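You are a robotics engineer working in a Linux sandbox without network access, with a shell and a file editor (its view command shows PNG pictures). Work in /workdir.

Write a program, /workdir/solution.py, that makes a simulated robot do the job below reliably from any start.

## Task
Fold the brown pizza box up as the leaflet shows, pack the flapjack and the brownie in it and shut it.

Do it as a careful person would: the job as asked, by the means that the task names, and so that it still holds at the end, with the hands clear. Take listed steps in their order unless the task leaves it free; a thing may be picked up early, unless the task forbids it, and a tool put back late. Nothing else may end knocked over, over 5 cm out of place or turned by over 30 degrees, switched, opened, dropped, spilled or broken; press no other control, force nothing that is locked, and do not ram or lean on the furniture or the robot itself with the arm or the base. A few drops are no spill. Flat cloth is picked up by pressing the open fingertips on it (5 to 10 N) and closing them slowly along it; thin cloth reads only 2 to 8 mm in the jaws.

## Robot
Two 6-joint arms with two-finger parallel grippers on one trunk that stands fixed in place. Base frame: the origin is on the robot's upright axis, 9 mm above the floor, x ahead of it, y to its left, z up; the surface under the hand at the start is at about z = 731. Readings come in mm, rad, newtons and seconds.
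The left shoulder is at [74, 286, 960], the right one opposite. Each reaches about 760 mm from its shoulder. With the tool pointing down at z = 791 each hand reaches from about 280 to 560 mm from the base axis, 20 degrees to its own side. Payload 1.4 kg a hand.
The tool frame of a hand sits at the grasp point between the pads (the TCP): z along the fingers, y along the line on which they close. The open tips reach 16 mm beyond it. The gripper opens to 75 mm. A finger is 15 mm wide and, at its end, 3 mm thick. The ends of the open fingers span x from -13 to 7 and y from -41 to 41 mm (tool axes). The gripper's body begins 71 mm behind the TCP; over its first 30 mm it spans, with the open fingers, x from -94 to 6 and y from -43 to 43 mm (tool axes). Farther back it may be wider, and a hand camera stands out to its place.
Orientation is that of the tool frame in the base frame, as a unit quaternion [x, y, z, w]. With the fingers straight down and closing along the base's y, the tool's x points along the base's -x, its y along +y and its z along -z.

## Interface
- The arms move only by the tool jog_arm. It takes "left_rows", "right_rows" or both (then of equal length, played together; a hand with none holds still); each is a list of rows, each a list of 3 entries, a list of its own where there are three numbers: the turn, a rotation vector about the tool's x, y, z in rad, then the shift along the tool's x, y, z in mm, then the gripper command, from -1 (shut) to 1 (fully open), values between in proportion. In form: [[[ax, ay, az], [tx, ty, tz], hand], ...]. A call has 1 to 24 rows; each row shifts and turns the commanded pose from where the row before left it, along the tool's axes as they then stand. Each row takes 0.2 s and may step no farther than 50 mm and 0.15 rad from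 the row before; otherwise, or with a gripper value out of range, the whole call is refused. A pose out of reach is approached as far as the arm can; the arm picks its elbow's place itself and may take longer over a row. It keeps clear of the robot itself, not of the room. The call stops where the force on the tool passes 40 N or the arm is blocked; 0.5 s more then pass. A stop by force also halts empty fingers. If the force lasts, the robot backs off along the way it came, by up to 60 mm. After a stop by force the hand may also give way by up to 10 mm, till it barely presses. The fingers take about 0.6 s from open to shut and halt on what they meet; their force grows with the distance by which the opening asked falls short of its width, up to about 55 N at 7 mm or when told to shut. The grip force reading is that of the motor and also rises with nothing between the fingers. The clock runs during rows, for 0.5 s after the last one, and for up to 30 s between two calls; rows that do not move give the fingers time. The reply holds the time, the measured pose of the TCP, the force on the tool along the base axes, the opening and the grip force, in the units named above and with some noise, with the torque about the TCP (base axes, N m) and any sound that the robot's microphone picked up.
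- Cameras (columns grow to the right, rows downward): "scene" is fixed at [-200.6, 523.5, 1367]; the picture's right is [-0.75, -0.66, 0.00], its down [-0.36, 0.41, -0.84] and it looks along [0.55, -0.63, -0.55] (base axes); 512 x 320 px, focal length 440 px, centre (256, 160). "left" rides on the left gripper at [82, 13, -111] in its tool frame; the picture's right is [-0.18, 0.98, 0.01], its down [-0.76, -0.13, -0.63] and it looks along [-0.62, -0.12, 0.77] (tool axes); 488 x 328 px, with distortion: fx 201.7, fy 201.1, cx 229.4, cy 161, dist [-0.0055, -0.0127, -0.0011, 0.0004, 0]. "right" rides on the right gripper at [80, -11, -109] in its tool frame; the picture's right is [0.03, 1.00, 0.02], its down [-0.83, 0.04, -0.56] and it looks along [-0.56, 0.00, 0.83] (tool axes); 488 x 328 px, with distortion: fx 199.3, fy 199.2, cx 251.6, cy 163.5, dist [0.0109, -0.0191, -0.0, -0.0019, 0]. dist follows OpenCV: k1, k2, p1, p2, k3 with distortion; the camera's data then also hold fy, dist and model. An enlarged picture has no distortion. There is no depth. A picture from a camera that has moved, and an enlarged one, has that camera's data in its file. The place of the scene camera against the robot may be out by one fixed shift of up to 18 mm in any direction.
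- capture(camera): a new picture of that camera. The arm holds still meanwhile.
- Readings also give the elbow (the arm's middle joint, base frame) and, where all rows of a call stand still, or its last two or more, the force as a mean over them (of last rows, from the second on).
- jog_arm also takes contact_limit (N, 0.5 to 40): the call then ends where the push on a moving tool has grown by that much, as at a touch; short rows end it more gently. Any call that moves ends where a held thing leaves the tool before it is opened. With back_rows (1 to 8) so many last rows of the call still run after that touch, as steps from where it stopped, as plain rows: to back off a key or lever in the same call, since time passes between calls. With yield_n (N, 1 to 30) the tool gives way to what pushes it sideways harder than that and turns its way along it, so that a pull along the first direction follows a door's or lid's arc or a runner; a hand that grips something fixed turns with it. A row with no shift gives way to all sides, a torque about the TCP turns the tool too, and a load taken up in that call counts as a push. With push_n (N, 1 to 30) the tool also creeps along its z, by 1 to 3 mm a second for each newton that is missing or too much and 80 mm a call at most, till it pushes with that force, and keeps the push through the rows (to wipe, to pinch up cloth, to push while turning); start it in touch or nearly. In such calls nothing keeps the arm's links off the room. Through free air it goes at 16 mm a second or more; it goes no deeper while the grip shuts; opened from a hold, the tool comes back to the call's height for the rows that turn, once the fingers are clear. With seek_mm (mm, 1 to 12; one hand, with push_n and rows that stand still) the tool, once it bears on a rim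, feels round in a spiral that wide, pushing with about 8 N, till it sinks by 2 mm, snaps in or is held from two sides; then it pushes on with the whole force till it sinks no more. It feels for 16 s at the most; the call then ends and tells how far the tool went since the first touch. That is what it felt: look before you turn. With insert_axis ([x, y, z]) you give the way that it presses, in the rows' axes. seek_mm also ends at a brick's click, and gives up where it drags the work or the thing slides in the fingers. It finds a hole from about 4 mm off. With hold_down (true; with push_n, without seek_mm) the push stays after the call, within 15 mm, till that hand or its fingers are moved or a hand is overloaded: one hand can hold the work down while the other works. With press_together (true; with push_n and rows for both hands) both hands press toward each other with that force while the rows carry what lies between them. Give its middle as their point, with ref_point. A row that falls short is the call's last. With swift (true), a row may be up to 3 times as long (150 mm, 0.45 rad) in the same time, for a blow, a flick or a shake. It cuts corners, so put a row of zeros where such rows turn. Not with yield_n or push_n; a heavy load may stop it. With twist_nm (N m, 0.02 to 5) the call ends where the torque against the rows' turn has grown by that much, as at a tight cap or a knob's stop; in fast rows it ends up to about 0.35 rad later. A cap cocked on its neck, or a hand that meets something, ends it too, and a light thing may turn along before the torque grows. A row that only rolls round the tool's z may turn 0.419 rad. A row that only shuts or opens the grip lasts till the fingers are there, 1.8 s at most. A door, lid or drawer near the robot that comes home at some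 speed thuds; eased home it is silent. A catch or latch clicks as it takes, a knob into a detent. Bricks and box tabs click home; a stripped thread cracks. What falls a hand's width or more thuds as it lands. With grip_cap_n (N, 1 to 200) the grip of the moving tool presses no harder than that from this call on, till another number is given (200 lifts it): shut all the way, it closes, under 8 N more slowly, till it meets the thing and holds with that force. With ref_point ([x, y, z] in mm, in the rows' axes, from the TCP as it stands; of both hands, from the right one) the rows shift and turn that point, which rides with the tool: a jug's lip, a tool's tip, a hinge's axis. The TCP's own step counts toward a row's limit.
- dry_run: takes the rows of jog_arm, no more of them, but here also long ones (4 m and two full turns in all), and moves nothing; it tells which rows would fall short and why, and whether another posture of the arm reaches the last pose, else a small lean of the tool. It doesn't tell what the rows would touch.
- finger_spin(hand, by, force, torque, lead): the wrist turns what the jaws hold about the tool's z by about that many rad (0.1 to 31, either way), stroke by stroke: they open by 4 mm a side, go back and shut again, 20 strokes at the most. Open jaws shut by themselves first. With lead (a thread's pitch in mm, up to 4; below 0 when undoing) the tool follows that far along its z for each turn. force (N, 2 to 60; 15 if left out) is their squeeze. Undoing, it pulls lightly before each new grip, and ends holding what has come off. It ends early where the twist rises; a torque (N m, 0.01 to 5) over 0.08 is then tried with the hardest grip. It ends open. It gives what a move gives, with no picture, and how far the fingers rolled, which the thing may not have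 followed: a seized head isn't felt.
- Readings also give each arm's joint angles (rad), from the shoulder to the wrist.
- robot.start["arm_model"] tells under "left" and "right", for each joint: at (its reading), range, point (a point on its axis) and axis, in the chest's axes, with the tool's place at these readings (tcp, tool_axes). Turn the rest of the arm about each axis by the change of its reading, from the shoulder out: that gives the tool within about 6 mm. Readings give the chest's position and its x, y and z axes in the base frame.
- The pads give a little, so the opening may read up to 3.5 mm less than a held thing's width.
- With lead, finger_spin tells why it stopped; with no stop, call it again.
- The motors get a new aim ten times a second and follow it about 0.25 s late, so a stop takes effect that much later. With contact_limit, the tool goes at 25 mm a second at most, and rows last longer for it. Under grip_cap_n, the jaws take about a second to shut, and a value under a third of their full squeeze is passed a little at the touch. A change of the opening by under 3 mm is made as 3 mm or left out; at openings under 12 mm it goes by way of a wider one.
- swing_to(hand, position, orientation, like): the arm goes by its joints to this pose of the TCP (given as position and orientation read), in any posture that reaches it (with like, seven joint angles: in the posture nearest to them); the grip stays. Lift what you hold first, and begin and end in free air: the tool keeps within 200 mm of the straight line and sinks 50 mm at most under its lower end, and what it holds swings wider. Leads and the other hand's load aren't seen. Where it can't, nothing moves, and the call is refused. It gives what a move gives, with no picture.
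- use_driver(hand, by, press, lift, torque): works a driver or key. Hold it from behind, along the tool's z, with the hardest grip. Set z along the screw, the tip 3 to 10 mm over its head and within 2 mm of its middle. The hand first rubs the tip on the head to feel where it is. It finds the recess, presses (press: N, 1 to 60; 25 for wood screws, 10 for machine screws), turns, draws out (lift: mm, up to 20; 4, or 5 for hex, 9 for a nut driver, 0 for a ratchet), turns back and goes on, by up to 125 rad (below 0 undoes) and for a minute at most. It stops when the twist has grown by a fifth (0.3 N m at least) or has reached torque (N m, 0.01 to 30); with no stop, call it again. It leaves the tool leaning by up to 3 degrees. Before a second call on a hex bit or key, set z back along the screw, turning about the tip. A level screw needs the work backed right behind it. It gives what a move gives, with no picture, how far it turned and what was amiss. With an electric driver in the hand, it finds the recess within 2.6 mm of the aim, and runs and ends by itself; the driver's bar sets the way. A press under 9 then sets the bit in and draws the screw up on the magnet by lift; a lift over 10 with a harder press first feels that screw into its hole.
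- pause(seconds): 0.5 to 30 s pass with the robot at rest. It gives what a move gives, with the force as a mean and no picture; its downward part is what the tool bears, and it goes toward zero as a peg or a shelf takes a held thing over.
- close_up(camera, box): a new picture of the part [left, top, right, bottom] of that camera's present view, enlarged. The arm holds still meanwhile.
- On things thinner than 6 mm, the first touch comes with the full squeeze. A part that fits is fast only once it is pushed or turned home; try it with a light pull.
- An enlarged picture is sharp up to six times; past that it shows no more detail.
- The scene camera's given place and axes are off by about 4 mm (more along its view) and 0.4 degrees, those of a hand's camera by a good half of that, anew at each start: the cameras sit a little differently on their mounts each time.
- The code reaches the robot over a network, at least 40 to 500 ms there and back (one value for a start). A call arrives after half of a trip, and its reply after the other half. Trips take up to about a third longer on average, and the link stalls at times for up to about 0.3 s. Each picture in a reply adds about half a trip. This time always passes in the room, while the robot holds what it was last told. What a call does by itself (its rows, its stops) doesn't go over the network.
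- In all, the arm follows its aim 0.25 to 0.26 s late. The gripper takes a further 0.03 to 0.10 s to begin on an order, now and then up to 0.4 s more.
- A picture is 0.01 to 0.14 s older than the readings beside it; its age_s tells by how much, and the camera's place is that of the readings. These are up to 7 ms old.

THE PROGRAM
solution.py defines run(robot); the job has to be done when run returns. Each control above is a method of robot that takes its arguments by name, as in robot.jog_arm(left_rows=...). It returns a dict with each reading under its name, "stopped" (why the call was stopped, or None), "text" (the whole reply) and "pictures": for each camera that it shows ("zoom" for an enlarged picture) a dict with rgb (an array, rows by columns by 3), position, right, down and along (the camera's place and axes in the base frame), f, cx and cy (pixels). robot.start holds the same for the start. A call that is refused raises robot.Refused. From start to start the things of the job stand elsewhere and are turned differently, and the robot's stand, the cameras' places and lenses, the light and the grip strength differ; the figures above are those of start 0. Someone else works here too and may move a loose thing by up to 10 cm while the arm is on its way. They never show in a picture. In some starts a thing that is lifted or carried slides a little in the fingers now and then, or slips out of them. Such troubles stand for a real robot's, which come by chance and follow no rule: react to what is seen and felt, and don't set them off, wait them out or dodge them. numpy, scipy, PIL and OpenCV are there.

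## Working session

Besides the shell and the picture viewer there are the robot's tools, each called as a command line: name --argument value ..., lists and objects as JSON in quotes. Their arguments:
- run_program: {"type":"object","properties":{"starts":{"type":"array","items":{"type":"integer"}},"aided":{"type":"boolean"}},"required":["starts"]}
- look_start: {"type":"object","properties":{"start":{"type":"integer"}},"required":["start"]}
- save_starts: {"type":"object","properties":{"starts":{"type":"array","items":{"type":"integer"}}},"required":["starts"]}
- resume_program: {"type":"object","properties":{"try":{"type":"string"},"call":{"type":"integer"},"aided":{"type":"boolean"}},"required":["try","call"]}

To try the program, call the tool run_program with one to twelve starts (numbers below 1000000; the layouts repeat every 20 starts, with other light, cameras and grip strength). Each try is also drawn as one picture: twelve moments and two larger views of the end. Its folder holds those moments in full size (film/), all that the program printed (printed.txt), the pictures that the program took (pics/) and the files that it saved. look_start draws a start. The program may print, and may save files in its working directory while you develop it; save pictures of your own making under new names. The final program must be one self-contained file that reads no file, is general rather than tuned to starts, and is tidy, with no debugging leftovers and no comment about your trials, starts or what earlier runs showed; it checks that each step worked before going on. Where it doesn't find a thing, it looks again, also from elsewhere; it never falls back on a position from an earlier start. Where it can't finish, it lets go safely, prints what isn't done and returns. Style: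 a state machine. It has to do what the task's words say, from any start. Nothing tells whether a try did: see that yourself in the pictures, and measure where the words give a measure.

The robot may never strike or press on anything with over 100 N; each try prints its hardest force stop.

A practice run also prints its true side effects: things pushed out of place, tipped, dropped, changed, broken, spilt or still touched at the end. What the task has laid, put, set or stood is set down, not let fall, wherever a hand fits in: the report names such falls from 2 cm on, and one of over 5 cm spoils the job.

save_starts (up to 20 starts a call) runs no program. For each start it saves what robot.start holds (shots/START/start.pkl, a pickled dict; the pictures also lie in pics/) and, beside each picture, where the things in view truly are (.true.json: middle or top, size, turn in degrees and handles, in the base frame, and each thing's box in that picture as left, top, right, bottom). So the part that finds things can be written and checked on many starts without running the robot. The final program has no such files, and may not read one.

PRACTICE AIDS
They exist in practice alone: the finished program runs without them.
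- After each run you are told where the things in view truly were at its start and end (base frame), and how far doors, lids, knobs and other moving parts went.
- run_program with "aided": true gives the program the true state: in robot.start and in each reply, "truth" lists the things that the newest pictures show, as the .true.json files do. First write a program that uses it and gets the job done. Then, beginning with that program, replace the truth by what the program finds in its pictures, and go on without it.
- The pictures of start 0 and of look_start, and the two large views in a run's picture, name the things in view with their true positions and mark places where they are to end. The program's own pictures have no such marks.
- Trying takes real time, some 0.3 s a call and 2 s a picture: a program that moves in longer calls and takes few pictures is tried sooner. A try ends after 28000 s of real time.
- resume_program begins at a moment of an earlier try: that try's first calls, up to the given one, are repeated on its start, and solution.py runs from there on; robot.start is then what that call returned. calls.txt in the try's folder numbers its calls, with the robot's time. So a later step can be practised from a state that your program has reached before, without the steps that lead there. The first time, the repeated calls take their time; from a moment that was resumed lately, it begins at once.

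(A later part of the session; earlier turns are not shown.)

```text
truly, at the end (base frame, mm): brown pizza box middle [374.0, -69.0, 748.0], turned -176.0 degrees; brown pizza box inside top [374.0, -70.0, 750.0], turned -176.0 degrees; brown pizza box right back ear middle [321.0, -161.0, 773.0], turned to 89.5 degrees (shut 90.0, open 0.0); brown pizza box back wall middle [381.0, -161.0, 773.0], turned to 87.5 degrees (shut 90.0, open 0.0); tray bake board middle [395.0, 143.0, 752.0], turned -84.0 degrees; brown pizza box lid middle [375.0, -76.0, 793.0], turned to 94.6 degrees (shut 90.0, open 0.0); brown pizza box right lid wing middle [295.0, -79.0, 774.0], turned to 97.0 degrees (shut 90.0, open 0.0); brown pizza box right side middle [288.0, -75.0, 773.0], turned to 89.6 degrees (shut 90.0, open 0.0); box leaflet middle [639.0, -530.0, 880.0], turned -87.0 degrees; brown pizza box left side middle [460.0, -63.0, 773.0], turned to 90.8 degrees (shut 90.0, open 0.0); brown pizza box wall top middle [368.0, 20.0, 797.0], turned to 77.9 degrees (shut 90.0, open 0.0); brown pizza box front wall middle [368.0, 23.0, 773.0], turned to 89.6 degrees (shut 90.0, open 0.0); brown pizza box inner wall middle [368.0, 16.0, 774.0], turned to 101.1 degrees (shut 90.0, open 0.0); yellow t-shirt middle [620.0, -143.0, 779.0], its own corners (two of the hem, then the upper outer ends) [[541.0, -139.0, 748.0], [613.0, -139.0, 748.0], [657.0, -247.0, 748.0], [574.0, -61.0, 748.0]], the middle of its top edge [700.0, -176.0, 752.0], 21% lying open; brown pizza box lid flap middle [368.0, 11.0, 770.0], turned to 85.1 degrees (shut 90.0, open 0.0)
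truly, parts that move: brown pizza box back wall turns from 90 (shut) to 0 (open) degrees: -0 at the start, -0.1 to 90.5 on the way, 87.5 at the end; brown pizza box right side turns from 90 (shut) to 0 (open) degrees: 0 at the start, 0 to 141.2 on the way, 89.6 at the end; brown pizza box right back ear turns from 90 (shut) to 0 (open) degrees: 0 at the start, -13.9 to 136.7 on the way, 89.5 at the end; brown pizza box left side turns from 90 (shut) to 0 (open) degrees: 0 at the start, 0 to 133.5 on the way, 90.8 at the end; brown pizza box left back ear turns from 90 (shut) to 0 (open) degrees: 0 at the start, 0 to 140.3 on the way, 89.5 at the end; brown pizza box front wall turns from 90 (shut) to 0 (open) degrees: -0 at the start, -0.1 to 94.2 on the way, 89.6 at the end; brown pizza box lid turns from 90 (shut) to 0 (open) degrees: 0 at the start, -0.1 to 94.6 on the way, 94.6 at the end; brown pizza box right front ear turns from 90 (shut) to 0 (open) degrees: -0 at the start, -13.9 to 143.8 on the way, 89.6 at the end
While trying to fold up the sides: a move was cut short: stopped in row 6 (right hand): the force on the tool passed its limit at 40 N (the readings are from after the stop); the commanded pose is now the measured one
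The box is folded, packed and shut.

start 115: the program ran to its end; ended at 2198 s after 1513 calls; force stops 0; side effects: none; picture: runs/075_start115/film.png
truly, at the start (base frame, mm): brown pizza box middle [356.0, -138.0, 732.0], turned 155.0 degrees; flapjack middle [303.0, 223.0, 751.0], turned 81.0 degrees; brown pizza box inside top [355.0, -140.0, 733.0], turned 155.0 degrees; brownie middle [392.0, 197.0, 751.0], turned 62.0 degrees; brown pizza box right side middle [255.0, -92.0, 732.0], turned to -0.0 degrees (shut 90.0, open 0.0); brown pizza box back wall middle [307.0, -243.0, 732.0], turned to -0.0 degrees (shut 90.0, open 0.0); brown pizza box front wall middle [404.0, -33.0, 732.0], turned to -0.0 degrees (shut 90.0, open 0.0); brown pizza box right back ear middle [207.0, -196.0, 732.0], turned to 0.0 degrees (shut 90.0, open 0.0); brown pizza box right front ear middle [305.0, 15.0, 732.0], turned to -0.0 degrees (shut 90.0, open 0.0); tray bake board middle [344.0, 225.0, 736.0], turned -91.0 degrees; brown pizza box wall top middle [416.0, -8.0, 732.0], turned to 0.0 degrees (shut 90.0, open 0.0); brown pizza box left side middle [456.0, -185.0, 732.0], turned to 0.0 degrees (shut 90.0, open 0.0); brown pizza box inner wall middle [427.0, 16.0, 732.0], turned to 0.0 degrees (shut 90.0, open 0.0); brown pizza box left back ear middle [408.0, -289.0, 732.0], turned to 0.0 degrees (shut 90.0, open 0.0); brown pizza box left front ear middle [505.0, -78.0, 733.0], turned to 1.8 degrees (shut 90.0, open 0.0); brown pizza box lid middle [261.0, -343.0, 732.0], turned to 0.0 degrees (shut 90.0, open 0.0)
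truly, at the end (base frame, mm): brown pizza box middle [377.0, -65.0, 732.0], turned -173.0 degrees; brown pizza box inside top [377.0, -67.0, 733.0], turned -173.0 degrees; tray bake board middle [344.0, 225.0, 736.0], turned -91.0 degrees; brown pizza box right back ear middle [328.0, -160.0, 756.0], turned to 89.6 degrees (shut 90.0, open 0.0); brown pizza box back wall middle [388.0, -156.0, 756.0], turned to 90.0 degrees (shut 90.0, open 0.0); brown pizza box lid middle [377.0, -70.0, 777.0], turned to 92.2 degrees (shut 90.0, open 0.0); brown pizza box right lid wing middle [297.0, -77.0, 758.0], turned to 95.4 degrees (shut 90.0, open 0.0); brown pizza box right side middle [291.0, -76.0, 756.0], turned to 89.4 degrees (shut 90.0, open 0.0); box leaflet middle [678.0, -422.0, 863.0], turned -80.0 degrees; brown pizza box left lid wing middle [456.0, -58.0, 758.0], turned to 98.7 degrees (shut 90.0, open 0.0); brown pizza box wall top middle [366.0, 23.0, 781.0], turned to 75.7 degrees (shut 90.0, open 0.0); brown pizza box left side middle [463.0, -54.0, 756.0], turned to 89.4 degrees (shut 90.0, open 0.0); brown pizza box front wall middle [365.0, 26.0, 756.0], turned to 89.6 degrees (shut 90.0, open 0.0); brown pizza box inner wall middle [366.0, 19.0, 758.0], turned to 103.2 degrees (shut 90.0, open 0.0); brown pizza box lid flap middle [367.0, 16.0, 754.0], turned to 88.0 degrees (shut 90.0, open 0.0)
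truly, parts that move: brown pizza box right side turns from 90 (shut) to 0 (open) degrees: -0 at the start, -0 to 139.8 on the way, 89.4 at the end; brown pizza box back wall turns from 90 (shut) to 0 (open) degrees: -0 at the start, -0.2 to 90.5 on the way, 90 at the end; brown pizza box front wall turns from 90 (shut) to 0 (open) degrees: -0 at the start, -0.5 to 91.2 on the way, 89.6 at the end; brown pizza box right back ear turns from 90 (shut) to 0 (open) degrees: 0 at the start, -11.1 to 142.5 on the way, 89.6 at the end; brown pizza box right front ear turns from 90 (shut) to 0 (open) degrees: -0 at the start, -11.1 to 143.7 on the way, 89.6 at the end; brown pizza box wall top turns from 90 (shut) to 0 (open) degrees: 0 at the start, 0 to 86.6 on the way, 75.7 at the end; brown pizza box left side turns from 90 (shut) to 0 (open) degrees: 0 at the start, 0 to 137.8 on the way, 89.4 at the end; brown pizza box inner wall turns from 90 (shut) to 0 (open) degrees: 0 at the start, 0 to 123.5 on the way, 103.2 at the end
While trying to fold up the sides: a hand would come too near to the robot
While trying to pack the flapjack and the brownie: the fingers have missed the bar
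The box is folded, packed and shut.

start 116: the program ran to its end; ended at 2662 s after 1681 calls; force stops 1, the hardest at 46 N; side effects: none; picture: runs/075_start116/film.png
truly, at the start (base frame, mm): brown pizza box middle [284.0, -178.0, 733.0], turned 167.0 degrees; flapjack middle [414.0, 131.0, 752.0], turned -102.0 degrees; brown pizza box inside top [284.0, -180.0, 734.0], turned 167.0 degrees; brownie middle [321.0, 139.0, 752.0], turned -93.0 degrees; brown pizza box left side middle [392.0, -202.0, 733.0], turned to 0.0 degrees (shut 90.0, open 0.0); brown pizza box left front ear middle [418.0, -88.0, 733.0], turned to -0.0 degrees (shut 90.0, open 0.0); brown pizza box left back ear middle [367.0, -315.0, 733.0], turned to 0.0 degrees (shut 90.0, open 0.0); brown pizza box front wall middle [309.0, -65.0, 733.0], turned to -0.0 degrees (shut 90.0, open 0.0); brown pizza box back wall middle [259.0, -291.0, 733.0], turned to -0.0 degrees (shut 90.0, open 0.0); brown pizza box wall top middle [315.0, -39.0, 733.0], turned to -0.0 degrees (shut 90.0, open 0.0); brown pizza box right side middle [176.0, -154.0, 733.0], turned to 0.0 degrees (shut 90.0, open 0.0); brown pizza box inner wall middle [321.0, -12.0, 733.0], turned to 0.0 degrees (shut 90.0, open 0.0); brown pizza box right front ear middle [202.0, -40.0, 733.0], turned to -0.0 degrees (shut 90.0, open 0.0); brown pizza box left lid wing middle [332.0, -424.0, 733.0], turned to 0.0 degrees (shut 90.0, open 0.0); brown pizza box lid middle [235.0, -399.0, 733.0], turned to 0.0 degrees (shut 90.0, open 0.0); yellow t-shirt middle [621.0, -125.0, 763.0], its own corners (two of the hem, then the upper outer ends) [[541.0, -123.0, 733.0], [614.0, -120.0, 733.0], [662.0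, -227.0, 732.0], [572.0, -44.0, 732.0]], the middle of its top edge [702.0, -154.0, 736.0], 21% lying open
truly, at the end (base frame, mm): brown pizza box middle [353.0, -97.0, 733.0], turned -175.0 degrees; brown pizza box inside top [353.0, -99.0, 734.0], turned -175.0 degrees; brown pizza box right back ear middle [301.0, -191.0, 757.0], turned to 89.5 degrees (shut 90.0, open 0.0); brown pizza box back wall middle [361.0, -189.0, 757.0], turned to 89.1 degrees (shut 90.0, open 0.0); brown pizza box lid middle [353.0, -103.0, 778.0], turned to 93.1 degrees (shut 90.0, open 0.0); brown pizza box right lid wing middle [274.0, -108.0, 759.0], turned to 98.2 degrees (shut 90.0, open 0.0); tray bake board middle [368.0, 113.0, 737.0], turned -95.0 degrees; brown pizza box right side middle [266.0, -105.0, 757.0], turned to 89.5 degrees (shut 90.0, open 0.0); brown pizza box left side middle [438.0, -89.0, 757.0], turned to 91.2 degrees (shut 90.0, open 0.0); box leaflet middle [655.0, -558.0, 864.0], turned -106.0 degrees; brown pizza box wall top middle [345.0, -9.0, 781.0], turned to 83.5 degrees (shut 90.0, open 0.0); brown pizza box lid flap middle [346.0, -17.0, 755.0], turned to 86.9 degrees (shut 90.0, open 0.0); brown pizza box inner wall middle [345.0, -13.0, 758.0], turned to 95.6 degrees (shut 90.0, open 0.0); brown pizza box front wall middle [345.0, -6.0, 757.0], turned to 89.4 degrees (shut 90.0, open 0.0); yellow t-shirt middle [621.0, -125.0, 763.0], its own corners (two of the hem, then the upper outer ends) [[541.0, -123.0, 733.0], [614.0, -120.0, 733.0], [662.0, -227.0, 732.0], [572.0, -44.0, 732.0]], the middle of its top edge [702.0, -154.0, 736.0], 21% lying open
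truly, parts that move: brown pizza box left side turns from 90 (shut) to 0 (open) degrees: 0 at the start, 0 to 138.3 on the way, 91.2 at the end; brown pizza box left front ear turns from 90 (shut) to 0 (open) degrees: -0 at the start, -7.9 to 144.5 on the way, 89.6 at the end; brown pizza box left back ear turns from 90 (shut) to 0 (open) degrees: 0 at the start, -7.9 to 148.7 on the way, 89.5 at the end; brown pizza box front wall turns from 90 (shut) to 0 (open) degrees: -0 at the start, -0.1 to 91.2 on the way, 89.4 at the end; brown pizza box back wall turns from 90 (shut) to 0 (open) degrees: -0 at the start, -6.1 to 90.6 on the way, 89.1 at the end; brown pizza box wall top turns from 90 (shut) to 0 (open) degrees: -0 at the start, -0.2 to 83.8 on the way, 83.5 at the end; brown pizza box right side turns from 90 (shut) to 0 (open) degrees: 0 at the start, 0 to 141 on the way, 89.5 at the end; brown pizza box inner wall turns from 90 (shut) to 0 (open) degrees: 0 at the start, 0 to 125.3 on the way, 95.6 at the end
While trying to fold up the front wall: a move was cut short: stopped in row 12 (right hand): the force on the tool passed its limit at 46 N (the readings are from after the stop); the commanded pose is now the measured one
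The box is folded, packed and shut.

start 117: the program ran to its end; ended at 2522 s after 1807 calls; force stops 0; side effects: none; picture: runs/075_start117/film.png
truly, at the start (base frame, mm): brown pizza box middle [380.0, -137.0, 739.0], turned 162.0 degrees; flapjack middle [319.0, 177.0, 757.0], turned 92.0 degrees; brown pizza box inside top [379.0, -138.0, 740.0], turned 162.0 degrees; brownie middle [400.0, 180.0, 757.0], turned -80.0 degrees; tray bake board middle [358.0, 192.0, 742.0], turned -106.0 degrees; brown pizza box right side middle [274.0, -103.0, 739.0], turned to -0.0 degrees (shut 90.0, open 0.0); brown pizza box right back ear middle [239.0, -212.0, 739.0], turned to 0.5 degrees (shut 90.0, open 0.0); brown pizza box back wall middle [344.0, -247.0, 738.0], turned to 0.0 degrees (shut 90.0, open 0.0); brown pizza box inner wall middle [432.0, 25.0, 739.0], turned to -0.0 degrees (shut 90.0, open 0.0); brown pizza box right front ear middle [310.0, 9.0, 739.0], turned to -0.0 degrees (shut 90.0, open 0.0); brown pizza box front wall middle [415.0, -26.0, 739.0], turned to -0.1 degrees (shut 90.0, open 0.0); brown pizza box wall top middle [424.0, 0.0, 739.0], turned to -0.0 degrees (shut 90.0, open 0.0); brown pizza box left side middle [485.0, -171.0, 739.0], turned to 0.0 degrees (shut 90.0, open 0.0); brown pizza box left back ear middle [450.0, -280.0, 738.0], turned to 0.0 degrees (shut 90.0, open 0.0); brown pizza box right lid wing middle [214.0, -324.0, 738.0], turned to 0.0 degrees (shut 90.0, open 0.0); brown pizza box lid middle [310.0, -352.0, 738.0], turned to 0.0 degrees (shut 90.0, open 0.0)
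truly, at the end (base frame, mm): brown pizza box middle [367.0, -79.0, 738.0], turned -180.0 degrees; brown pizza box inside top [367.0, -81.0, 740.0], turned -180.0 degrees; tray bake board middle [358.0, 192.0, 742.0], turned -106.0 degrees; brown pizza box back wall middle [368.0, -171.0, 763.0], turned to 90.0 degrees (shut 90.0, open 0.0); brown pizza box right back ear middle [308.0, -168.0, 763.0], turned to 89.6 degrees (shut 90.0, open 0.0); brown pizza box lid middle [367.0, -84.0, 783.0], turned to 92.2 degrees (shut 90.0, open 0.0); brown pizza box right lid wing middle [287.0, -82.0, 764.0], turned to 96.0 degrees (shut 90.0, open 0.0); brown pizza box right side middle [281.0, -80.0, 763.0], turned to 89.4 degrees (shut 90.0, open 0.0); brown pizza box left lid wing middle [446.0, -81.0, 765.0], turned to 100.7 degrees (shut 90.0, open 0.0); brown pizza box left side middle [454.0, -79.0, 763.0], turned to 89.4 degrees (shut 90.0, open 0.0); brown pizza box wall top middle [367.0, 9.0, 787.0], turned to 79.7 degrees (shut 90.0, open 0.0); box leaflet middle [716.0, -469.0, 870.0], turned -88.0 degrees; brown pizza box front wall middle [367.0, 13.0, 763.0], turned to 89.5 degrees (shut 90.0, open 0.0); brown pizza box inner wall middle [367.0, 6.0, 764.0], turned to 99.3 degrees (shut 90.0, open 0.0); brown pizza box lid flap middle [367.0, 2.0, 760.0], turned to 88.1 degrees (shut 90.0, open 0.0)
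truly, parts that move: brown pizza box right side turns from 90 (shut) to 0 (open) degrees: -0 at the start, -0 to 138.7 on the way, 89.4 at the end; brown pizza box right back ear turns from 90 (shut) to 0 (open) degrees: 0.5 at the start, -8.7 to 141.6 on the way, 89.6 at the end; brown pizza box back wall turns from 90 (shut) to 0 (open) degrees: 0 at the start, -0.2 to 90.5 on the way, 90 at the end; brown pizza box inner wall turns from 90 (shut) to 0 (open) degrees: -0 at the start, -0.1 to 125.2 on the way, 99.3 at the end; brown pizza box right front ear turns from 90 (shut) to 0 (open) degrees: -0 at the start, -8.7 to 144.6 on the way, 89.6 at the end; brown pizza box front wall turns from 90 (shut) to 0 (open) degrees: -0.1 at the start, -0.4 to 93.3 on the way, 89.5 at the end; brown pizza box wall top turns from 90 (shut) to 0 (open) degrees: -0 at the start, -2.1 to 84.2 on the way, 79.7 at the end; brown pizza box left side turns from 90 (shut) to 0 (open) degrees: 0 at the start, 0 to 135.8 on the way, 89.4 at the end
While trying to pack the flapjack and the brownie: a move was cut short: stopped in row 9 (left hand): the held thing left the tool; the commanded pose is now the measured one
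The box is folded, packed and shut.

start 118: the program ran to its end; ended at 2356 s after 1607 calls; force stops 0; side effects: none; picture: runs/075_start118/film.png
truly, at the start (base frame, mm): brown pizza box middle [278.0, -179.0, 736.0], turned 163.0 degrees; flapjack middle [317.0, 106.0, 754.0], turned 102.0 degrees; brown pizza box inside top [278.0, -181.0, 737.0], turned 163.0 degrees; brownie middle [402.0, 126.0, 754.0], turned -57.0 degrees; brown pizza box front wall middle [312.0, -68.0, 736.0], turned to -0.0 degrees (shut 90.0, open 0.0); brown pizza box left side middle [384.0, -211.0, 736.0], turned to 0.0 degrees (shut 90.0, open 0.0); brown pizza box wall top middle [320.0, -42.0, 736.0], turned to -0.0 degrees (shut 90.0, open 0.0); brown pizza box right side middle [172.0, -147.0, 736.0], turned to 0.0 degrees (shut 90.0, open 0.0); brown pizza box left front ear middle [418.0, -99.0, 736.0], turned to -0.0 degrees (shut 90.0, open 0.0); brown pizza box inner wall middle [328.0, -16.0, 736.0], turned to 0.0 degrees (shut 90.0, open 0.0); brown pizza box back wall middle [244.0, -290.0, 736.0], turned to -0.0 degrees (shut 90.0, open 0.0); brown pizza box right front ear middle [207.0, -35.0, 736.0], turned to -0.0 degrees (shut 90.0, open 0.0); brown pizza box left back ear middle [350.0, -322.0, 736.0], turned to 0.0 degrees (shut 90.0, open 0.0); brown pizza box lid middle [212.0, -396.0, 736.0], turned to 0.0 degrees (shut 90.0, open 0.0); brown pizza box left lid wing middle [308.0, -428.0, 736.0], turned to 0.0 degrees (shut 90.0, open 0.0); yellow t-shirt middle [598.0, -107.0, 766.0], its own corners (two of the hem, then the upper outer ends) [[519.0, -105.0, 736.0], [591.0, -102.0, 736.0], [639.0, -209.0, 735.0], [550.0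, -26.0, 735.0]], the middle of its top edge [680.0, -136.0, 739.0], 21% lying open
truly, at the end (base frame, mm): brown pizza box middle [388.0, -80.0, 736.0], turned 179.0 degrees; brown pizza box inside top [388.0, -82.0, 737.0], turned 179.0 degrees; brown pizza box right back ear middle [327.0, -168.0, 760.0], turned to 89.6 degrees (shut 90.0, open 0.0); brown pizza box back wall middle [386.0, -173.0, 760.0], turned to 87.5 degrees (shut 90.0, open 0.0); box leaflet middle [574.0, -528.0, 867.0], turned -110.0 degrees; tray bake board middle [354.0, 131.0, 739.0], turned -82.0 degrees; brown pizza box lid middle [388.0, -87.0, 781.0], turned to 94.2 degrees (shut 90.0, open 0.0); brown pizza box right lid wing middle [307.0, -83.0, 762.0], turned to 94.5 degrees (shut 90.0, open 0.0); brown pizza box right side middle [301.0, -79.0, 760.0], turned to 89.5 degrees (shut 90.0, open 0.0); brown pizza box left side middle [474.0, -81.0, 760.0], turned to 89.5 degrees (shut 90.0, open 0.0); brown pizza box wall top middle [389.0, 8.0, 784.0], turned to 82.1 degrees (shut 90.0, open 0.0); brown pizza box right front ear middle [332.0, 9.0, 760.0], turned to 89.6 degrees (shut 90.0, open 0.0); brown pizza box front wall middle [389.0, 12.0, 760.0], turned to 89.5 degrees (shut 90.0, open 0.0); brown pizza box inner wall middle [389.0, 5.0, 761.0], turned to 97.0 degrees (shut 90.0, open 0.0); yellow t-shirt middle [598.0, -107.0, 766.0], its own corners (two of the hem, then the upper outer ends) [[519.0, -105.0, 736.0], [591.0, -102.0, 736.0], [639.0, -209.0, 735.0], [550.0, -26.0, 735.0]], the middle of its top edge [680.0, -136.0, 739.0], 21% lying open; brown pizza box lid flap middle [389.0, 0.0, 759.0], turned to 85.5 degrees (shut 90.0, open 0.0)
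truly, parts that move: brown pizza box front wall turns from 90 (shut) to 0 (open) degrees: -0 at the start, -1.3 to 90.9 on the way, 89.5 at the end; brown pizza box left side turns from 90 (shut) to 0 (open) degrees: 0 at the start, 0 to 140.3 on the way, 89.5 at the end; brown pizza box wall top turns from 90 (shut) to 0 (open) degrees: -0 at the start, -0 to 84 on the way, 82.1 at the end; brown pizza box right side turns from 90 (shut) to 0 (open) degrees: 0 at the start, 0 to 139.8 on the way, 89.5 at the end; brown pizza box left front ear turns from 90 (shut) to 0 (open) degrees: -0 at the start, -12 to 140.5 on the way, 89.6 at the end; brown pizza box inner wall turns from 90 (shut) to 0 (open) degrees: 0 at the start, -0.1 to 124.6 on the way, 97 at the end; brown pizza box back wall turns from 90 (shut) to 0 (open) degrees: -0 at the start, -0.4 to 90.5 on the way, 87.5 at the end; brown pizza box right front ear turns from 90 (shut) to 0 (open) degrees: -0 at the start, -11.2 to 144.1 on the way, 89.6 at the end
The box is folded, packed and shut.

start 119: the program ran to its end; ended at 2070 s after 1450 calls; force stops 1, the hardest at 45 N; side effects: none; picture: runs/075_start119/film.png
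truly, at the start (base frame, mm): brown pizza box middle [298.0, -139.0, 747.0], turned 141.0 degrees; flapjack middle [379.0, 190.0, 766.0], turned 98.0 degrees; brown pizza box inside top [297.0, -140.0, 749.0], turned 141.0 degrees; brownie middle [294.0, 164.0, 766.0], turned -88.0 degrees; tray bake board middle [337.0, 176.0, 751.0], turned -85.0 degrees; brown pizza box front wall middle [371.0, -49.0, 747.0], turned to -0.0 degrees (shut 90.0, open 0.0); brown pizza box right side middle [212.0, -69.0, 747.0], turned to 0.0 degrees (shut 90.0, open 0.0); brown pizza box wall top middle [389.0, -28.0, 747.0], turned to -0.0 degrees (shut 90.0, open 0.0); brown pizza box left side middle [384.0, -209.0, 747.0], turned to -0.0 degrees (shut 90.0, open 0.0); brown pizza box right front ear middle [287.0, 22.0, 747.0], turned to -0.0 degrees (shut 90.0, open 0.0); brown pizza box back wall middle [225.0, -229.0, 747.0], turned to -0.0 degrees (shut 90.0, open 0.0); brown pizza box inner wall middle [406.0, -7.0, 747.0], turned to 0.0 degrees (shut 90.0, open 0.0); brown pizza box left front ear middle [458.0, -117.0, 747.0], turned to -0.0 degrees (shut 90.0, open 0.0); brown pizza box right back ear middle [140.0, -159.0, 747.0], turned to 0.0 degrees (shut 90.0, open 0.0); brown pizza box left back ear middle [311.0, -298.0, 747.0], turned to 0.0 degrees (shut 90.0, open 0.0); brown pizza box lid middle [156.0, -314.0, 747.0], turned to -0.0 degrees (shut 90.0, open 0.0)
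truly, at the end (base frame, mm): brown pizza box middle [362.0, -72.0, 747.0], turned -176.0 degrees; brown pizza box inside top [363.0, -74.0, 749.0], turned -176.0 degrees; brown pizza box right back ear middle [309.0, -165.0, 772.0], turned to 89.6 degrees (shut 90.0, open 0.0); brown pizza box back wall middle [369.0, -163.0, 771.0], turned to 89.9 degrees (shut 90.0, open 0.0); tray bake board middle [337.0, 176.0, 751.0], turned -85.0 degrees; box leaflet middle [623.0, -453.0, 878.0], turned -96.0 degrees; brown pizza box lid middle [363.0, -77.0, 792.0], turned to 92.3 degrees (shut 90.0, open 0.0); brown pizza box right lid wing middle [283.0, -80.0, 773.0], turned to 96.0 degrees (shut 90.0, open 0.0); brown pizza box right side middle [276.0, -78.0, 771.0], turned to 89.4 degrees (shut 90.0, open 0.0); brown pizza box left side middle [449.0, -66.0, 771.0], turned to 89.4 degrees (shut 90.0, open 0.0); brown pizza box wall top middle [356.0, 16.0, 796.0], turned to 83.0 degrees (shut 90.0, open 0.0); brown pizza box front wall middle [356.0, 20.0, 771.0], turned to 89.4 degrees (shut 90.0, open 0.0); brown pizza box inner wall middle [356.0, 13.0, 772.0], turned to 96.1 degrees (shut 90.0, open 0.0); brown pizza box right front ear middle [299.0, 12.0, 772.0], turned to 89.6 degrees (shut 90.0, open 0.0); brown pizza box lid flap middle [356.0, 9.0, 769.0], turned to 88.0 degrees (shut 90.0, open 0.0)
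truly, parts that move: brown pizza box front wall turns from 90 (shut) to 0 (open) degrees: -0 at the start, -0.1 to 92.7 on the way, 89.4 at the end; brown pizza box right side turns from 90 (shut) to 0 (open) degrees: 0 at the start, -0.1 to 140.4 on the way, 89.4 at the end; brown pizza box wall top turns from 90 (shut) to 0 (open) degrees: -0 at the start, -0.2 to 83.3 on the way, 83 at the end; brown pizza box left side turns from 90 (shut) to 0 (open) degrees: -0 at the start, -0 to 138.3 on the way, 89.4 at the end; brown pizza box right front ear turns from 90 (shut) to 0 (open) degrees: -0 at the start, -12.4 to 144.4 on the way, 89.6 at the end; brown pizza box back wall turns from 90 (shut) to 0 (open) degrees: -0 at the start, -0.2 to 90.5 on the way, 89.9 at the end; brown pizza box inner wall turns from 90 (shut) to 0 (open) degrees: 0 at the start, -0.2 to 120.9 on the way, 96.1 at the end; brown pizza box left front ear turns from 90 (shut) to 0 (open) degrees: -0 at the start, -7.8 to 145.7 on the way, 89.6 at the end
While trying to fold up the front wall: a move was cut short: stopped in row 12 (right hand): the force on the tool passed its limit at 45 N (the readings are from after the stop); the commanded pose is now the measured one
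The box is folded, packed and shut.

start 127: the program ran to its end; ended at 3216 s after 1938 calls; force stops 1, the hardest at 43 N; side effects: apple tee was pushed out of place; picture: runs/075_start127/film.png
truly, at the start (base frame, mm): brown pizza box middle [353.0, -199.0, 741.0], turned 154.0 degrees; flapjack middle [320.0, 155.0, 759.0], turned 88.0 degrees; brown pizza box inside top [352.0, -200.0, 743.0], turned 154.0 degrees; brownie middle [398.0, 92.0, 759.0], turned -120.0 degrees; brown pizza box right side middle [253.0, -151.0, 741.0], turned to -0.0 degrees (shut 90.0, open 0.0); brown pizza box front wall middle [403.0, -94.0, 742.0], turned to -0.1 degrees (shut 90.0, open 0.0); tray bake board middle [370.0, 126.0, 744.0], turned -104.0 degrees; brown pizza box left side middle [452.0, -247.0, 741.0], turned to 0.0 degrees (shut 90.0, open 0.0); brown pizza box back wall middle [302.0, -303.0, 741.0], turned to 0.1 degrees (shut 90.0, open 0.0); brown pizza box wall top middle [415.0, -70.0, 742.0], turned to -0.0 degrees (shut 90.0, open 0.0); brown pizza box right front ear middle [304.0, -45.0, 742.0], turned to -0.0 degrees (shut 90.0, open 0.0); brown pizza box right back ear middle [203.0, -254.0, 741.0], turned to 0.1 degrees (shut 90.0, open 0.0); brown pizza box left front ear middle [503.0, -141.0, 742.0], turned to 1.4 degrees (shut 90.0, open 0.0); brown pizza box inner wall middle [427.0, -46.0, 742.0], turned to -0.0 degrees (shut 90.0, open 0.0); brown pizza box left back ear middle [402.0, -350.0, 741.0], turned to -0.0 degrees (shut 90.0, open 0.0); yellow t-shirt middle [589.0, -150.0, 771.0], its own corners (two of the hem, then the upper outer ends) [[510.0, -145.0, 740.0], [582.0, -145.0, 740.0], [626.0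, -253.0, 740.0], [543.0, -67.0, 740.0]], the middle of its top edge [669.0, -182.0, 744.0], 21% lying open
truly, at the end (base frame, mm): brown pizza box middle [346.0, -98.0, 741.0], turned -174.0 degrees; brown pizza box inside top [346.0, -100.0, 742.0], turned -174.0 degrees; brown pizza box back wall middle [355.0, -190.0, 765.0], turned to 87.5 degrees (shut 90.0, open 0.0); brown pizza box right back ear middle [296.0, -192.0, 765.0], turned to 89.5 degrees (shut 90.0, open 0.0); brown pizza box lid middle [347.0, -105.0, 785.0], turned to 94.6 degrees (shut 90.0, open 0.0); box leaflet middle [584.0, -541.0, 872.0], turned -87.0 degrees; brown pizza box right lid wing middle [267.0, -111.0, 767.0], turned to 96.1 degrees (shut 90.0, open 0.0); tray bake board middle [370.0, 126.0, 744.0], turned -104.0 degrees; brown pizza box right side middle [260.0, -107.0, 765.0], turned to 89.6 degrees (shut 90.0, open 0.0); brown pizza box left side middle [432.0, -90.0, 765.0], turned to 89.6 degrees (shut 90.0, open 0.0); brown pizza box wall top middle [337.0, -10.0, 789.0], turned to 86.2 degrees (shut 90.0, open 0.0); brown pizza box inner wall middle [338.0, -14.0, 765.0], turned to 92.9 degrees (shut 90.0, open 0.0); brown pizza box front wall middle [337.0, -7.0, 765.0], turned to 89.4 degrees (shut 90.0, open 0.0); yellow t-shirt middle [670.0, -209.0, 771.0], its own corners (two of the hem, then the upper outer ends) [[578.0, -189.0, 741.0], [671.0, -204.0, 740.0], [712.0, -320.0, 740.0], [614.0, -149.0, 740.0]], the middle of its top edge [757.0, -228.0, 744.0], 21% lying open
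truly, parts that move: brown pizza box right side turns from 90 (shut) to 0 (open) degrees: -0 at the start, -0 to 135.4 on the way, 89.6 at the end; brown pizza box front wall turns from 90 (shut) to 0 (open) degrees: -0.1 at the start, -0.1 to 94.8 on the way, 89.4 at the end; brown pizza box left side turns from 90 (shut) to 0 (open) degrees: 0 at the start, -0.1 to 136.2 on the way, 89.6 at the end; brown pizza box back wall turns from 90 (shut) to 0 (open) degrees: 0.1 at the start, -0.2 to 90.5 on the way, 87.5 at the end; brown pizza box wall top turns from 90 (shut) to 0 (open) degrees: -0 at the start, -0 to 86.8 on the way, 86.2 at the end; brown pizza box right front ear turns from 90 (shut) to 0 (open) degrees: -0 at the start, -2.7 to 144.4 on the way, 89.6 at the end; brown pizza box right back ear turns from 90 (shut) to 0 (open) degrees: 0.1 at the start, -2.7 to 147.5 on the way, 89.5 at the end; brown pizza box left front ear turns from 90 (shut) to 0 (open) degrees: 1.4 at the start, -3.5 to 141 on the way, 89.6 at the end
While trying to fold up the front wall: a move was cut short: stopped in row 12 (right hand): the force on the tool passed its limit at 43 N (the readings are from after the stop); the commanded pose is now the measured one
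While trying to pack the flapjack and the brownie: a move was cut short: stopped in row 6 (left hand): the held thing left the tool; the commanded pose is now the measured one
While trying to pack the flapjack and the brownie: a move was cut short: stopped in row 7 (left hand): the held thing left the tool; the commanded pose is now the measured one
The box is folded, packed and shut.

start 125: the program ran to its end; ended at 2302 s after 1583 calls; force stops 0; side effects: none; picture: runs/075_start125/film.png
truly, at the start (base frame, mm): brown pizza box middle [394.0, -174.0, 748.0], turned -169.0 degrees; flapjack middle [276.0, 184.0, 767.0], turned 91.0 degrees; brown pizza box inside top [394.0, -176.0, 750.0], turned -169.0 degrees; brownie middle [376.0, 166.0, 767.0], turned 90.0 degrees; brown pizza box right side middle [285.0, -195.0, 748.0], turned to 0.0 degrees (shut 90.0, open 0.0); brown pizza box right back ear middle [306.0, -308.0, 748.0], turned to 0.0 degrees (shut 90.0, open 0.0); brown pizza box back wall middle [415.0, -288.0, 748.0], turned to -0.0 degrees (shut 90.0, open 0.0); brown pizza box right front ear middle [264.0, -79.0, 748.0], turned to -0.0 degrees (shut 90.0, open 0.0); brown pizza box front wall middle [373.0, -61.0, 748.0], turned to -0.0 degrees (shut 90.0, open 0.0); brown pizza box left side middle [503.0, -154.0, 748.0], turned to 0.0 degrees (shut 90.0, open 0.0); brown pizza box wall top middle [368.0, -34.0, 748.0], turned to -0.0 degrees (shut 90.0, open 0.0); brown pizza box left back ear middle [523.0, -268.0, 748.0], turned to 0.0 degrees (shut 90.0, open 0.0); brown pizza box right lid wing middle [337.0, -418.0, 748.0], turned to 0.0 degrees (shut 90.0, open 0.0); brown pizza box lid middle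 [435.0, -397.0, 748.0], turned to 0.0 degrees (shut 90.0, open 0.0); brown pizza box inner wall middle [363.0, -7.0, 748.0], turned to 0.0 degrees (shut 90.0, open 0.0); brown pizza box left front ear middle [481.0, -39.0, 748.0], turned to -0.0 degrees (shut 90.0, open 0.0)
truly, at the end (base frame, mm): brown pizza box middle [375.0, -71.0, 748.0], turned -177.0 degrees; brown pizza box inside top [375.0, -72.0, 750.0], turned -177.0 degrees; brown pizza box right back ear middle [320.0, -162.0, 773.0], turned to 89.6 degrees (shut 90.0, open 0.0); brown pizza box back wall middle [379.0, -163.0, 773.0], turned to 87.6 degrees (shut 90.0, open 0.0); tray bake board middle [326.0, 164.0, 752.0], turned -94.0 degrees; brown pizza box lid middle [375.0, -78.0, 793.0], turned to 94.6 degrees (shut 90.0, open 0.0); brown pizza box right lid wing middle [296.0, -79.0, 774.0], turned to 98.1 degrees (shut 90.0, open 0.0); box leaflet middle [665.0, -456.0, 880.0], turned -89.0 degrees; brown pizza box right side middle [288.0, -75.0, 773.0], turned to 89.6 degrees (shut 90.0, open 0.0); brown pizza box left side middle [461.0, -66.0, 773.0], turned to 89.6 degrees (shut 90.0, open 0.0); brown pizza box wall top middle [370.0, 18.0, 797.0], turned to 82.6 degrees (shut 90.0, open 0.0); brown pizza box front wall middle [370.0, 21.0, 773.0], turned to 89.4 degrees (shut 90.0, open 0.0); brown pizza box inner wall middle [371.0, 14.0, 774.0], turned to 96.5 degrees (shut 90.0, open 0.0); brown pizza box lid flap middle [371.0, 10.0, 770.0], turned to 85.1 degrees (shut 90.0, open 0.0)
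truly, parts that move: brown pizza box right side turns from 90 (shut) to 0 (open) degrees: 0 at the start, 0 to 143.9 on the way, 89.6 at the end; brown pizza box right back ear turns from 90 (shut) to 0 (open) degrees: 0 at the start, -21.9 to 158.9 on the way, 89.6 at the end; brown pizza box back wall turns from 90 (shut) to 0 (open) degrees: -0 at the start, -7.2 to 90.5 on the way, 87.6 at the end; brown pizza box right front ear turns from 90 (shut) to 0 (open) degrees: -0 at the start, -22 to 145.5 on the way, 89.6 at the end; brown pizza box front wall turns from 90 (shut) to 0 (open) degrees: -0 at the start, -0.1 to 91 on the way, 89.4 at the end; brown pizza box left side turns from 90 (shut) to 0 (open) degrees: 0 at the start, 0 to 134.4 on the way, 89.6 at the end; brown pizza box wall top turns from 90 (shut) to 0 (open) degrees: -0 at the start, -0.4 to 83.3 on the way, 82.6 at the end; brown pizza box left back ear turns from 90 (shut) to 0 (open) degrees: 0 at the start, -0.6 to 141.8 on the way, 89.6 at the end
The box is folded, packed and shut.

start 129: the program ran to its end; ended at 2492 s after 1521 calls; force stops 0; side effects: none; picture: runs/075_start129/film.png
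truly, at the start (base frame, mm): brown pizza box middle [367.0, -165.0, 742.0], turned 173.0 degrees; flapjack middle [423.0, 169.0, 761.0], turned 75.0 degrees; brown pizza box inside top [367.0, -167.0, 744.0], turned 173.0 degrees; brownie middle [338.0, 215.0, 761.0], turned -106.0 degrees; brown pizza box right side middle [257.0, -151.0, 742.0], turned to 0.0 degrees (shut 90.0, open 0.0); brown pizza box right front ear middle [272.0, -35.0, 742.0], turned to -0.0 degrees (shut 90.0, open 0.0); brown pizza box front wall middle [382.0, -50.0, 742.0], turned to -0.0 degrees (shut 90.0, open 0.0); tray bake board middle [384.0, 174.0, 746.0], turned -115.0 degrees; brown pizza box wall top middle [385.0, -23.0, 742.0], turned to -0.0 degrees (shut 90.0, open 0.0); brown pizza box right back ear middle [243.0, -265.0, 742.0], turned to 0.0 degrees (shut 90.0, open 0.0); brown pizza box back wall middle [353.0, -280.0, 742.0], turned to -0.0 degrees (shut 90.0, open 0.0); brown pizza box inner wall middle [388.0, 4.0, 742.0], turned to 0.0 degrees (shut 90.0, open 0.0); brown pizza box left side middle [477.0, -179.0, 742.0], turned to 0.0 degrees (shut 90.0, open 0.0); brown pizza box left front ear middle [492.0, -62.0, 742.0], turned to -0.0 degrees (shut 90.0, open 0.0); brown pizza box left back ear middle [462.0, -293.0, 742.0], turned to 0.0 degrees (shut 90.0, open 0.0); brown pizza box right lid wing middle [239.0, -380.0, 742.0], turned to 0.0 degrees (shut 90.0, open 0.0)
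truly, at the end (base frame, mm): brown pizza box middle [362.0, -71.0, 742.0], turned -174.0 degrees; brown pizza box inside top [362.0, -73.0, 744.0], turned -174.0 degrees; brown pizza box right back ear middle [313.0, -165.0, 767.0], turned to 89.8 degrees (shut 90.0, open 0.0); brown pizza box back wall middle [372.0, -162.0, 767.0], turned to 90.3 degrees (shut 90.0, open 0.0); tray bake board middle [384.0, 174.0, 746.0], turned -115.0 degrees; brown pizza box lid middle [363.0, -76.0, 787.0], turned to 91.9 degrees (shut 90.0, open 0.0); brown pizza box right lid wing middle [282.0, -82.0, 768.0], turned to 94.3 degrees (shut 90.0, open 0.0); brown pizza box right side middle [276.0, -81.0, 767.0], turned to 89.4 degrees (shut 90.0, open 0.0); box leaflet middle [683.0, -459.0, 874.0], turned -87.0 degrees; brown pizza box left lid wing middle [443.0, -64.0, 768.0], turned to 94.0 degrees (shut 90.0, open 0.0); brown pizza box left side middle [448.0, -61.0, 767.0], turned to 89.4 degrees (shut 90.0, open 0.0); brown pizza box wall top middle [352.0, 17.0, 791.0], turned to 83.9 degrees (shut 90.0, open 0.0); brown pizza box front wall middle [352.0, 20.0, 767.0], turned to 89.4 degrees (shut 90.0, open 0.0); brown pizza box inner wall middle [353.0, 13.0, 768.0], turned to 95.2 degrees (shut 90.0, open 0.0)
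truly, parts that move: brown pizza box right side turns from 90 (shut) to 0 (open) degrees: 0 at the start, 0 to 131.6 on the way, 89.4 at the end; brown pizza box right front ear turns from 90 (shut) to 0 (open) degrees: -0 at the start, -0 to 143 on the way, 89.6 at the end; brown pizza box front wall turns from 90 (shut) to 0 (open) degrees: -0 at the start, -0.9 to 92.6 on the way, 89.4 at the end; brown pizza box wall top turns from 90 (shut) to 0 (open) degrees: -0 at the start, -1.7 to 87 on the way, 83.9 at the end; brown pizza box right back ear turns from 90 (shut) to 0 (open) degrees: 0 at the start, 0 to 144 on the way, 89.8 at the end; brown pizza box back wall turns from 90 (shut) to 0 (open) degrees: -0 at the start, -0.1 to 90.5 on the way, 90.3 at the end; brown pizza box inner wall turns from 90 (shut) to 0 (open) degrees: 0 at the start, -0.1 to 125.2 on the way, 95.2 at the end; brown pizza box left side turns from 90 (shut) to 0 (open) degrees: 0 at the start, 0 to 136.1 on the way, 89.4 at the end
The box is folded, packed and shut.

start 122: the program ran to its end; ended at 2354 s after 1724 calls; force stops 1, the hardest at 40 N; side effects: none; picture: runs/075_start122/film.png
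truly, at the start (base frame, mm): brown pizza box middle [313.0, -177.0, 744.0], turned -175.0 degrees; flapjack middle [279.0, 183.0, 763.0], turned 91.0 degrees; brown pizza box inside top [313.0, -178.0, 745.0], turned -175.0 degrees; brownie middle [364.0, 166.0, 763.0], turned 86.0 degrees; tray bake board middle [318.0, 190.0, 748.0], turned -97.0 degrees; brown pizza box front wall middle [303.0, -61.0, 744.0], turned to -0.0 degrees (shut 90.0, open 0.0); brown pizza box wall top middle [300.0, -34.0, 744.0], turned to -0.0 degrees (shut 90.0, open 0.0); brown pizza box inner wall middle [298.0, -7.0, 744.0], turned to 0.0 degrees (shut 90.0, open 0.0); brown pizza box left front ear middle [413.0, -50.0, 744.0], turned to -0.0 degrees (shut 90.0, open 0.0); brown pizza box left side middle [423.0, -167.0, 744.0], turned to 0.0 degrees (shut 90.0, open 0.0); brown pizza box right front ear middle [192.0, -69.0, 744.0], turned to -0.0 degrees (shut 90.0, open 0.0); brown pizza box right side middle [202.0, -186.0, 744.0], turned to 0.0 degrees (shut 90.0, open 0.0); brown pizza box back wall middle [323.0, -292.0, 744.0], turned to -0.0 degrees (shut 90.0, open 0.0); brown pizza box left back ear middle [433.0, -282.0, 744.0], turned to 0.0 degrees (shut 90.0, open 0.0); brown pizza box right back ear middle [212.0, -301.0, 744.0], turned to 0.0 degrees (shut 90.0, open 0.0); yellow t-shirt middle [597.0, -61.0, 774.0], its own corners (two of the hem, then the upper outer ends) [[518.0, -67.0, 744.0], [590.0, -57.0, 744.0], [647.0, -158.0, 744.0], [541.0, 15.0, 744.0]], the middle of its top edge [681.0, -82.0, 747.0], 21% lying open
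truly, at the end (base frame, mm): brown pizza box inside top [371.0, -86.0, 745.0], turned -169.0 degrees; brown pizza box back wall middle [388.0, -174.0, 768.0], turned to 90.0 degrees (shut 90.0, open 0.0); tray bake board middle [318.0, 190.0, 748.0], turned -97.0 degrees; brown pizza box lid middle [372.0, -89.0, 789.0], turned to 92.1 degrees (shut 90.0, open 0.0); brown pizza box right lid wing middle [292.0, -102.0, 770.0], turned to 94.6 degrees (shut 90.0, open 0.0); brown pizza box right side middle [286.0, -101.0, 768.0], turned to 89.4 degrees (shut 90.0, open 0.0); box leaflet middle [645.0, -446.0, 875.0], turned -89.0 degrees; brown pizza box left lid wing middle [450.0, -72.0, 770.0], turned to 94.8 degrees (shut 90.0, open 0.0); brown pizza box left side middle [456.0, -68.0, 768.0], turned to 89.4 degrees (shut 90.0, open 0.0); brown pizza box wall top middle [354.0, 2.0, 793.0], turned to 81.9 degrees (shut 90.0, open 0.0); brown pizza box lid flap middle [355.0, -5.0, 766.0], turned to 88.1 degrees (shut 90.0, open 0.0); brown pizza box inner wall middle [354.0, -1.0, 769.0], turned to 97.2 degrees (shut 90.0, open 0.0); brown pizza box front wall middle [353.0, 6.0, 768.0], turned to 89.5 degrees (shut 90.0, open 0.0)
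truly, parts that move: brown pizza box front wall turns from 90 (shut) to 0 (open) degrees: -0 at the start, -0.1 to 92.3 on the way, 89.5 at the end; brown pizza box wall top turns from 90 (shut) to 0 (open) degrees: -0 at the start, -0.4 to 86.8 on the way, 81.9 at the end; brown pizza box inner wall turns from 90 (shut) to 0 (open) degrees: 0 at the start, -0.1 to 124.9 on the way, 97.2 at the end; brown pizza box left front ear turns from 90 (shut) to 0 (open) degrees: -0 at the start, -3.3 to 144.6 on the way, 89.6 at the end; brown pizza box left side turns from 90 (shut) to 0 (open) degrees: 0 at the start, 0 to 136.1 on the way, 89.4 at the end; brown pizza box right front ear turns from 90 (shut) to 0 (open) degrees: -0 at the start, -0 to 141.9 on the way, 89.6 at the end; brown pizza box right side turns from 90 (shut) to 0 (open) degrees: 0 at the start, 0 to 128.2 on the way, 89.4 at the end; brown pizza box back wall turns from 90 (shut) to 0 (open) degrees: -0 at the start, -0.2 to 90.5 on the way, 90 at the end
While trying to fold up the sides: a move was cut short: stopped in row 4 (right hand): the force on the tool passed its limit at 40 N (the readings are from after the stop); the commanded pose is now the measured one
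The box is folded, packed and shut.
```

```bash
cd /workdir; head -60 runs/075_start127/debug.txt | grep -v "look" | cut -c1-170; grep -h "TROUBLE" runs/075_start*/debug.txt | cut -c1-60,160-300; tail -qn1 runs/075_start*/debug.txt
python3 - <<'E'
import cv2,glob,numpy as np
ims=[]
for d in sorted(glob.glob('runs/075_start*')):
    im=cv2.resize(cv2.imread(sorted(glob.glob(d+'/sn*.jpg'))[-1]),(384,240)); cv2.putText(im,d[-3:],(5,230),0,.7,(0,0,255),2); ims.append(im)
cv2.imwrite('/tmp/v.png',np.vstack([np.hstack(ims[i:i+4]) for i in range(0,12,4)]))
E
```

```text
[0] == survey 1 t=0
[20] lens right [1.6 0.6 0.9]
[54] lens left [-0.5  0.1 -3.6]
[83] leaflet 480.0 -328.0 4 0.21
[89] == free 1 t=178
[89] ! choose  [((0, -40), -90, 0, -1)] 0.0
[98] follow 0 [  2.   0. -14.] [ 6.7  1.6 -0.3] [0.2 0. ] 
[100] follow 0 [  2.7   0.2 -14. ] [ 6.7  1.6 -0.1] [0.2 0. ] 
[102] follow 0 [  3.4   0.3 -14. ] [ 6.3  1.3 -0.2] [0.2 0. ] 
[104] follow 0 [  4.    0.4 -14. ] [ 5.6  0.4 -0. ] [0.2 0. ] 
[106] follow 0 [  4.6   0.5 -14. ] [ 5.1  0.3 -0.1] [0.2 0. ] 
[108] follow 0 [  5.1   0.5 -14. ] [-0.8  0.8  0.6] [0.2 0.1] 
[110] follow 1 [  5.    0.6 -14. ] [-0.4  1.2  0.8] [0.1 0.1] 
[118] seen [ 331. -184.  -25.] 
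[118] == free 2 t=217
[121] cloth on 28 [90.] [144.]
[121] ! choose  ((200, 15, -1), ((-45, 120), 90, 15, 1)) 1.5
[134] ! stopped in row 8 (right hand): the held thing left the tool;
[136] cloth  tip [146.7 127.5   1.5] err [0.6 9.2 0.5] F [-1. -0. 10.] w 8.9
[138] follow 0 [1. 0. 0.] [ 0.4 -4.   0.8] [0. 0.] 
[140] follow 1 [ 1.  -0.4  0.2] [18.6 -1.3  1.2] [ 0. -0.] 
[142] follow 1 [ 2.7 -0.5  0.4] [16.7 -1.2  0.9] [ 0. -0.] 
[144] follow 1 [ 4.2 -0.6  0.6] [ 5.3  0.2 -0.2] [0. 0.] 
[146] follow 2 [ 4.7 -0.6  0.5] [20.3 -1.2  0.7] [ 0.  -0.1] 
[148] follow 2 [ 6.5 -0.7  0.7] [19.5 -0.5  0.8] [ 0.3 -0.3] 
[150] follow 2 [ 8.3 -0.7  0.8] [17.5 -0.8  0.5] [ 0.9 -0.8] 
[152] follow 2 [ 9.9 -0.8  0.9] [-66.5  11.4 -18.7] [ 1.1 -0.9] 
[152] pulled  tip [262.  106.6  25.7] err [ 66.7 -11.4  18.7] F [-4. -4. -1.] w 8.6
[166] seen [ 333. -185.  -26.] 
[166] == free 3 t=298
[169] cloth on 0 [] []
[170] == sides 1 t=303
[170] ! choose  [('side+', 0, 0, -1, 0)] 0.0
[201] pry side+ 0.46 nan/67/12/1 0.18 1.20 nan/67/0/-7 | nan/56/12/-3 0.40 nan/55/10/3 nan/55/8/3 nan/54/15/3 nan/48/6/4 cap -0.5,-28,0 rest nan
[209] seen [ 332. -185.  -25.] side+ 13(nan)
[209] == sides 2 t=365
[209] ! choose  (('side+', -55, 10, -1, 12), ((-45, 60), 65, 15, 1)) 0.8
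[93] ! TROUBLE the board with the bars is not to be seen ['s
[188] ! TROUBLE the board with the bars is not to be seen ['
[287] ! TROUBLE the board with the bars is not to be seen ['
[378] ! TROUBLE the board with the bars is not to be seen ['
[479] ! TROUBLE the board with the bars is not to be seen ['
[1004] ! TROUBLE a move was cut short: stopped in row 12 (rihe commanded pose is now the measured one ['front_wall', 'pry', 'work', 'pry_up', 'go', 'play', 'send']
[116] ! TROUBLE a move was cut short: stopped in row 6 (righ commanded pose is now the measured one ['sides', '<genexpr>', 'stands', 'pry', 'work', 'pry_up', 'go', 'play', 'send']
[165] ! TROUBLE a hand would come too near to the robot ['si
[1290] ! TROUBLE the fingers have missed the bar ['pack', 'w
[611] ! TROUBLE a move was cut short: stopped in row 12 (rige commanded pose is now the measured one ['front_wall', 'pry', 'work', 'pry_up', 'go', 'play', 'send']
[1639] ! TROUBLE a move was cut short: stopped in row 9 (lef'pack_bar', 'go', 'play', 'send']
[576] ! TROUBLE a move was cut short: stopped in row 12 (rige commanded pose is now the measured one ['front_wall', 'pry', 'work', 'pry_up', 'go', 'play', 'send']
[143] ! TROUBLE a move was cut short: stopped in row 4 (righ commanded pose is now the measured one ['sides', '<genexpr>', 'stands', 'pry', 'work', 'pry_up', 'go', 'play', 'send']
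[766] ! TROUBLE a move was cut short: stopped in row 12 (rige commanded pose is now the measured one ['front_wall', 'pry', 'work', 'pry_up', 'go', 'play', 'send']
[1618] ! TROUBLE a move was cut short: stopped in row 6 (lef'pack_bar', 'go', 'play', 'send']
[1682] ! TROUBLE a move was cut short: stopped in row 7 (lef'pack_bar', 'go', 'play', 'send']
[1834] end t=2645 wall=3178 cpu=206
[1516] end t=2520 wall=3173 cpu=149
[1647] end t=2598 wall=3386 cpu=165
[1513] end t=2198 wall=3086 cpu=155
[1681] end t=2662 wall=3356 cpu=182
[1807] end t=2522 wall=3690 cpu=181
[1607] end t=2356 wall=3151 cpu=166
[1450] end t=2070 wall=2599 cpu=148
[1724] end t=2354 wall=3049 cpu=172
[1583] end t=2301 wall=2920 cpu=160
[1938] end t=3216 wall=4799 cpu=257
[1521] end t=2492 wall=3248 cpu=151
```

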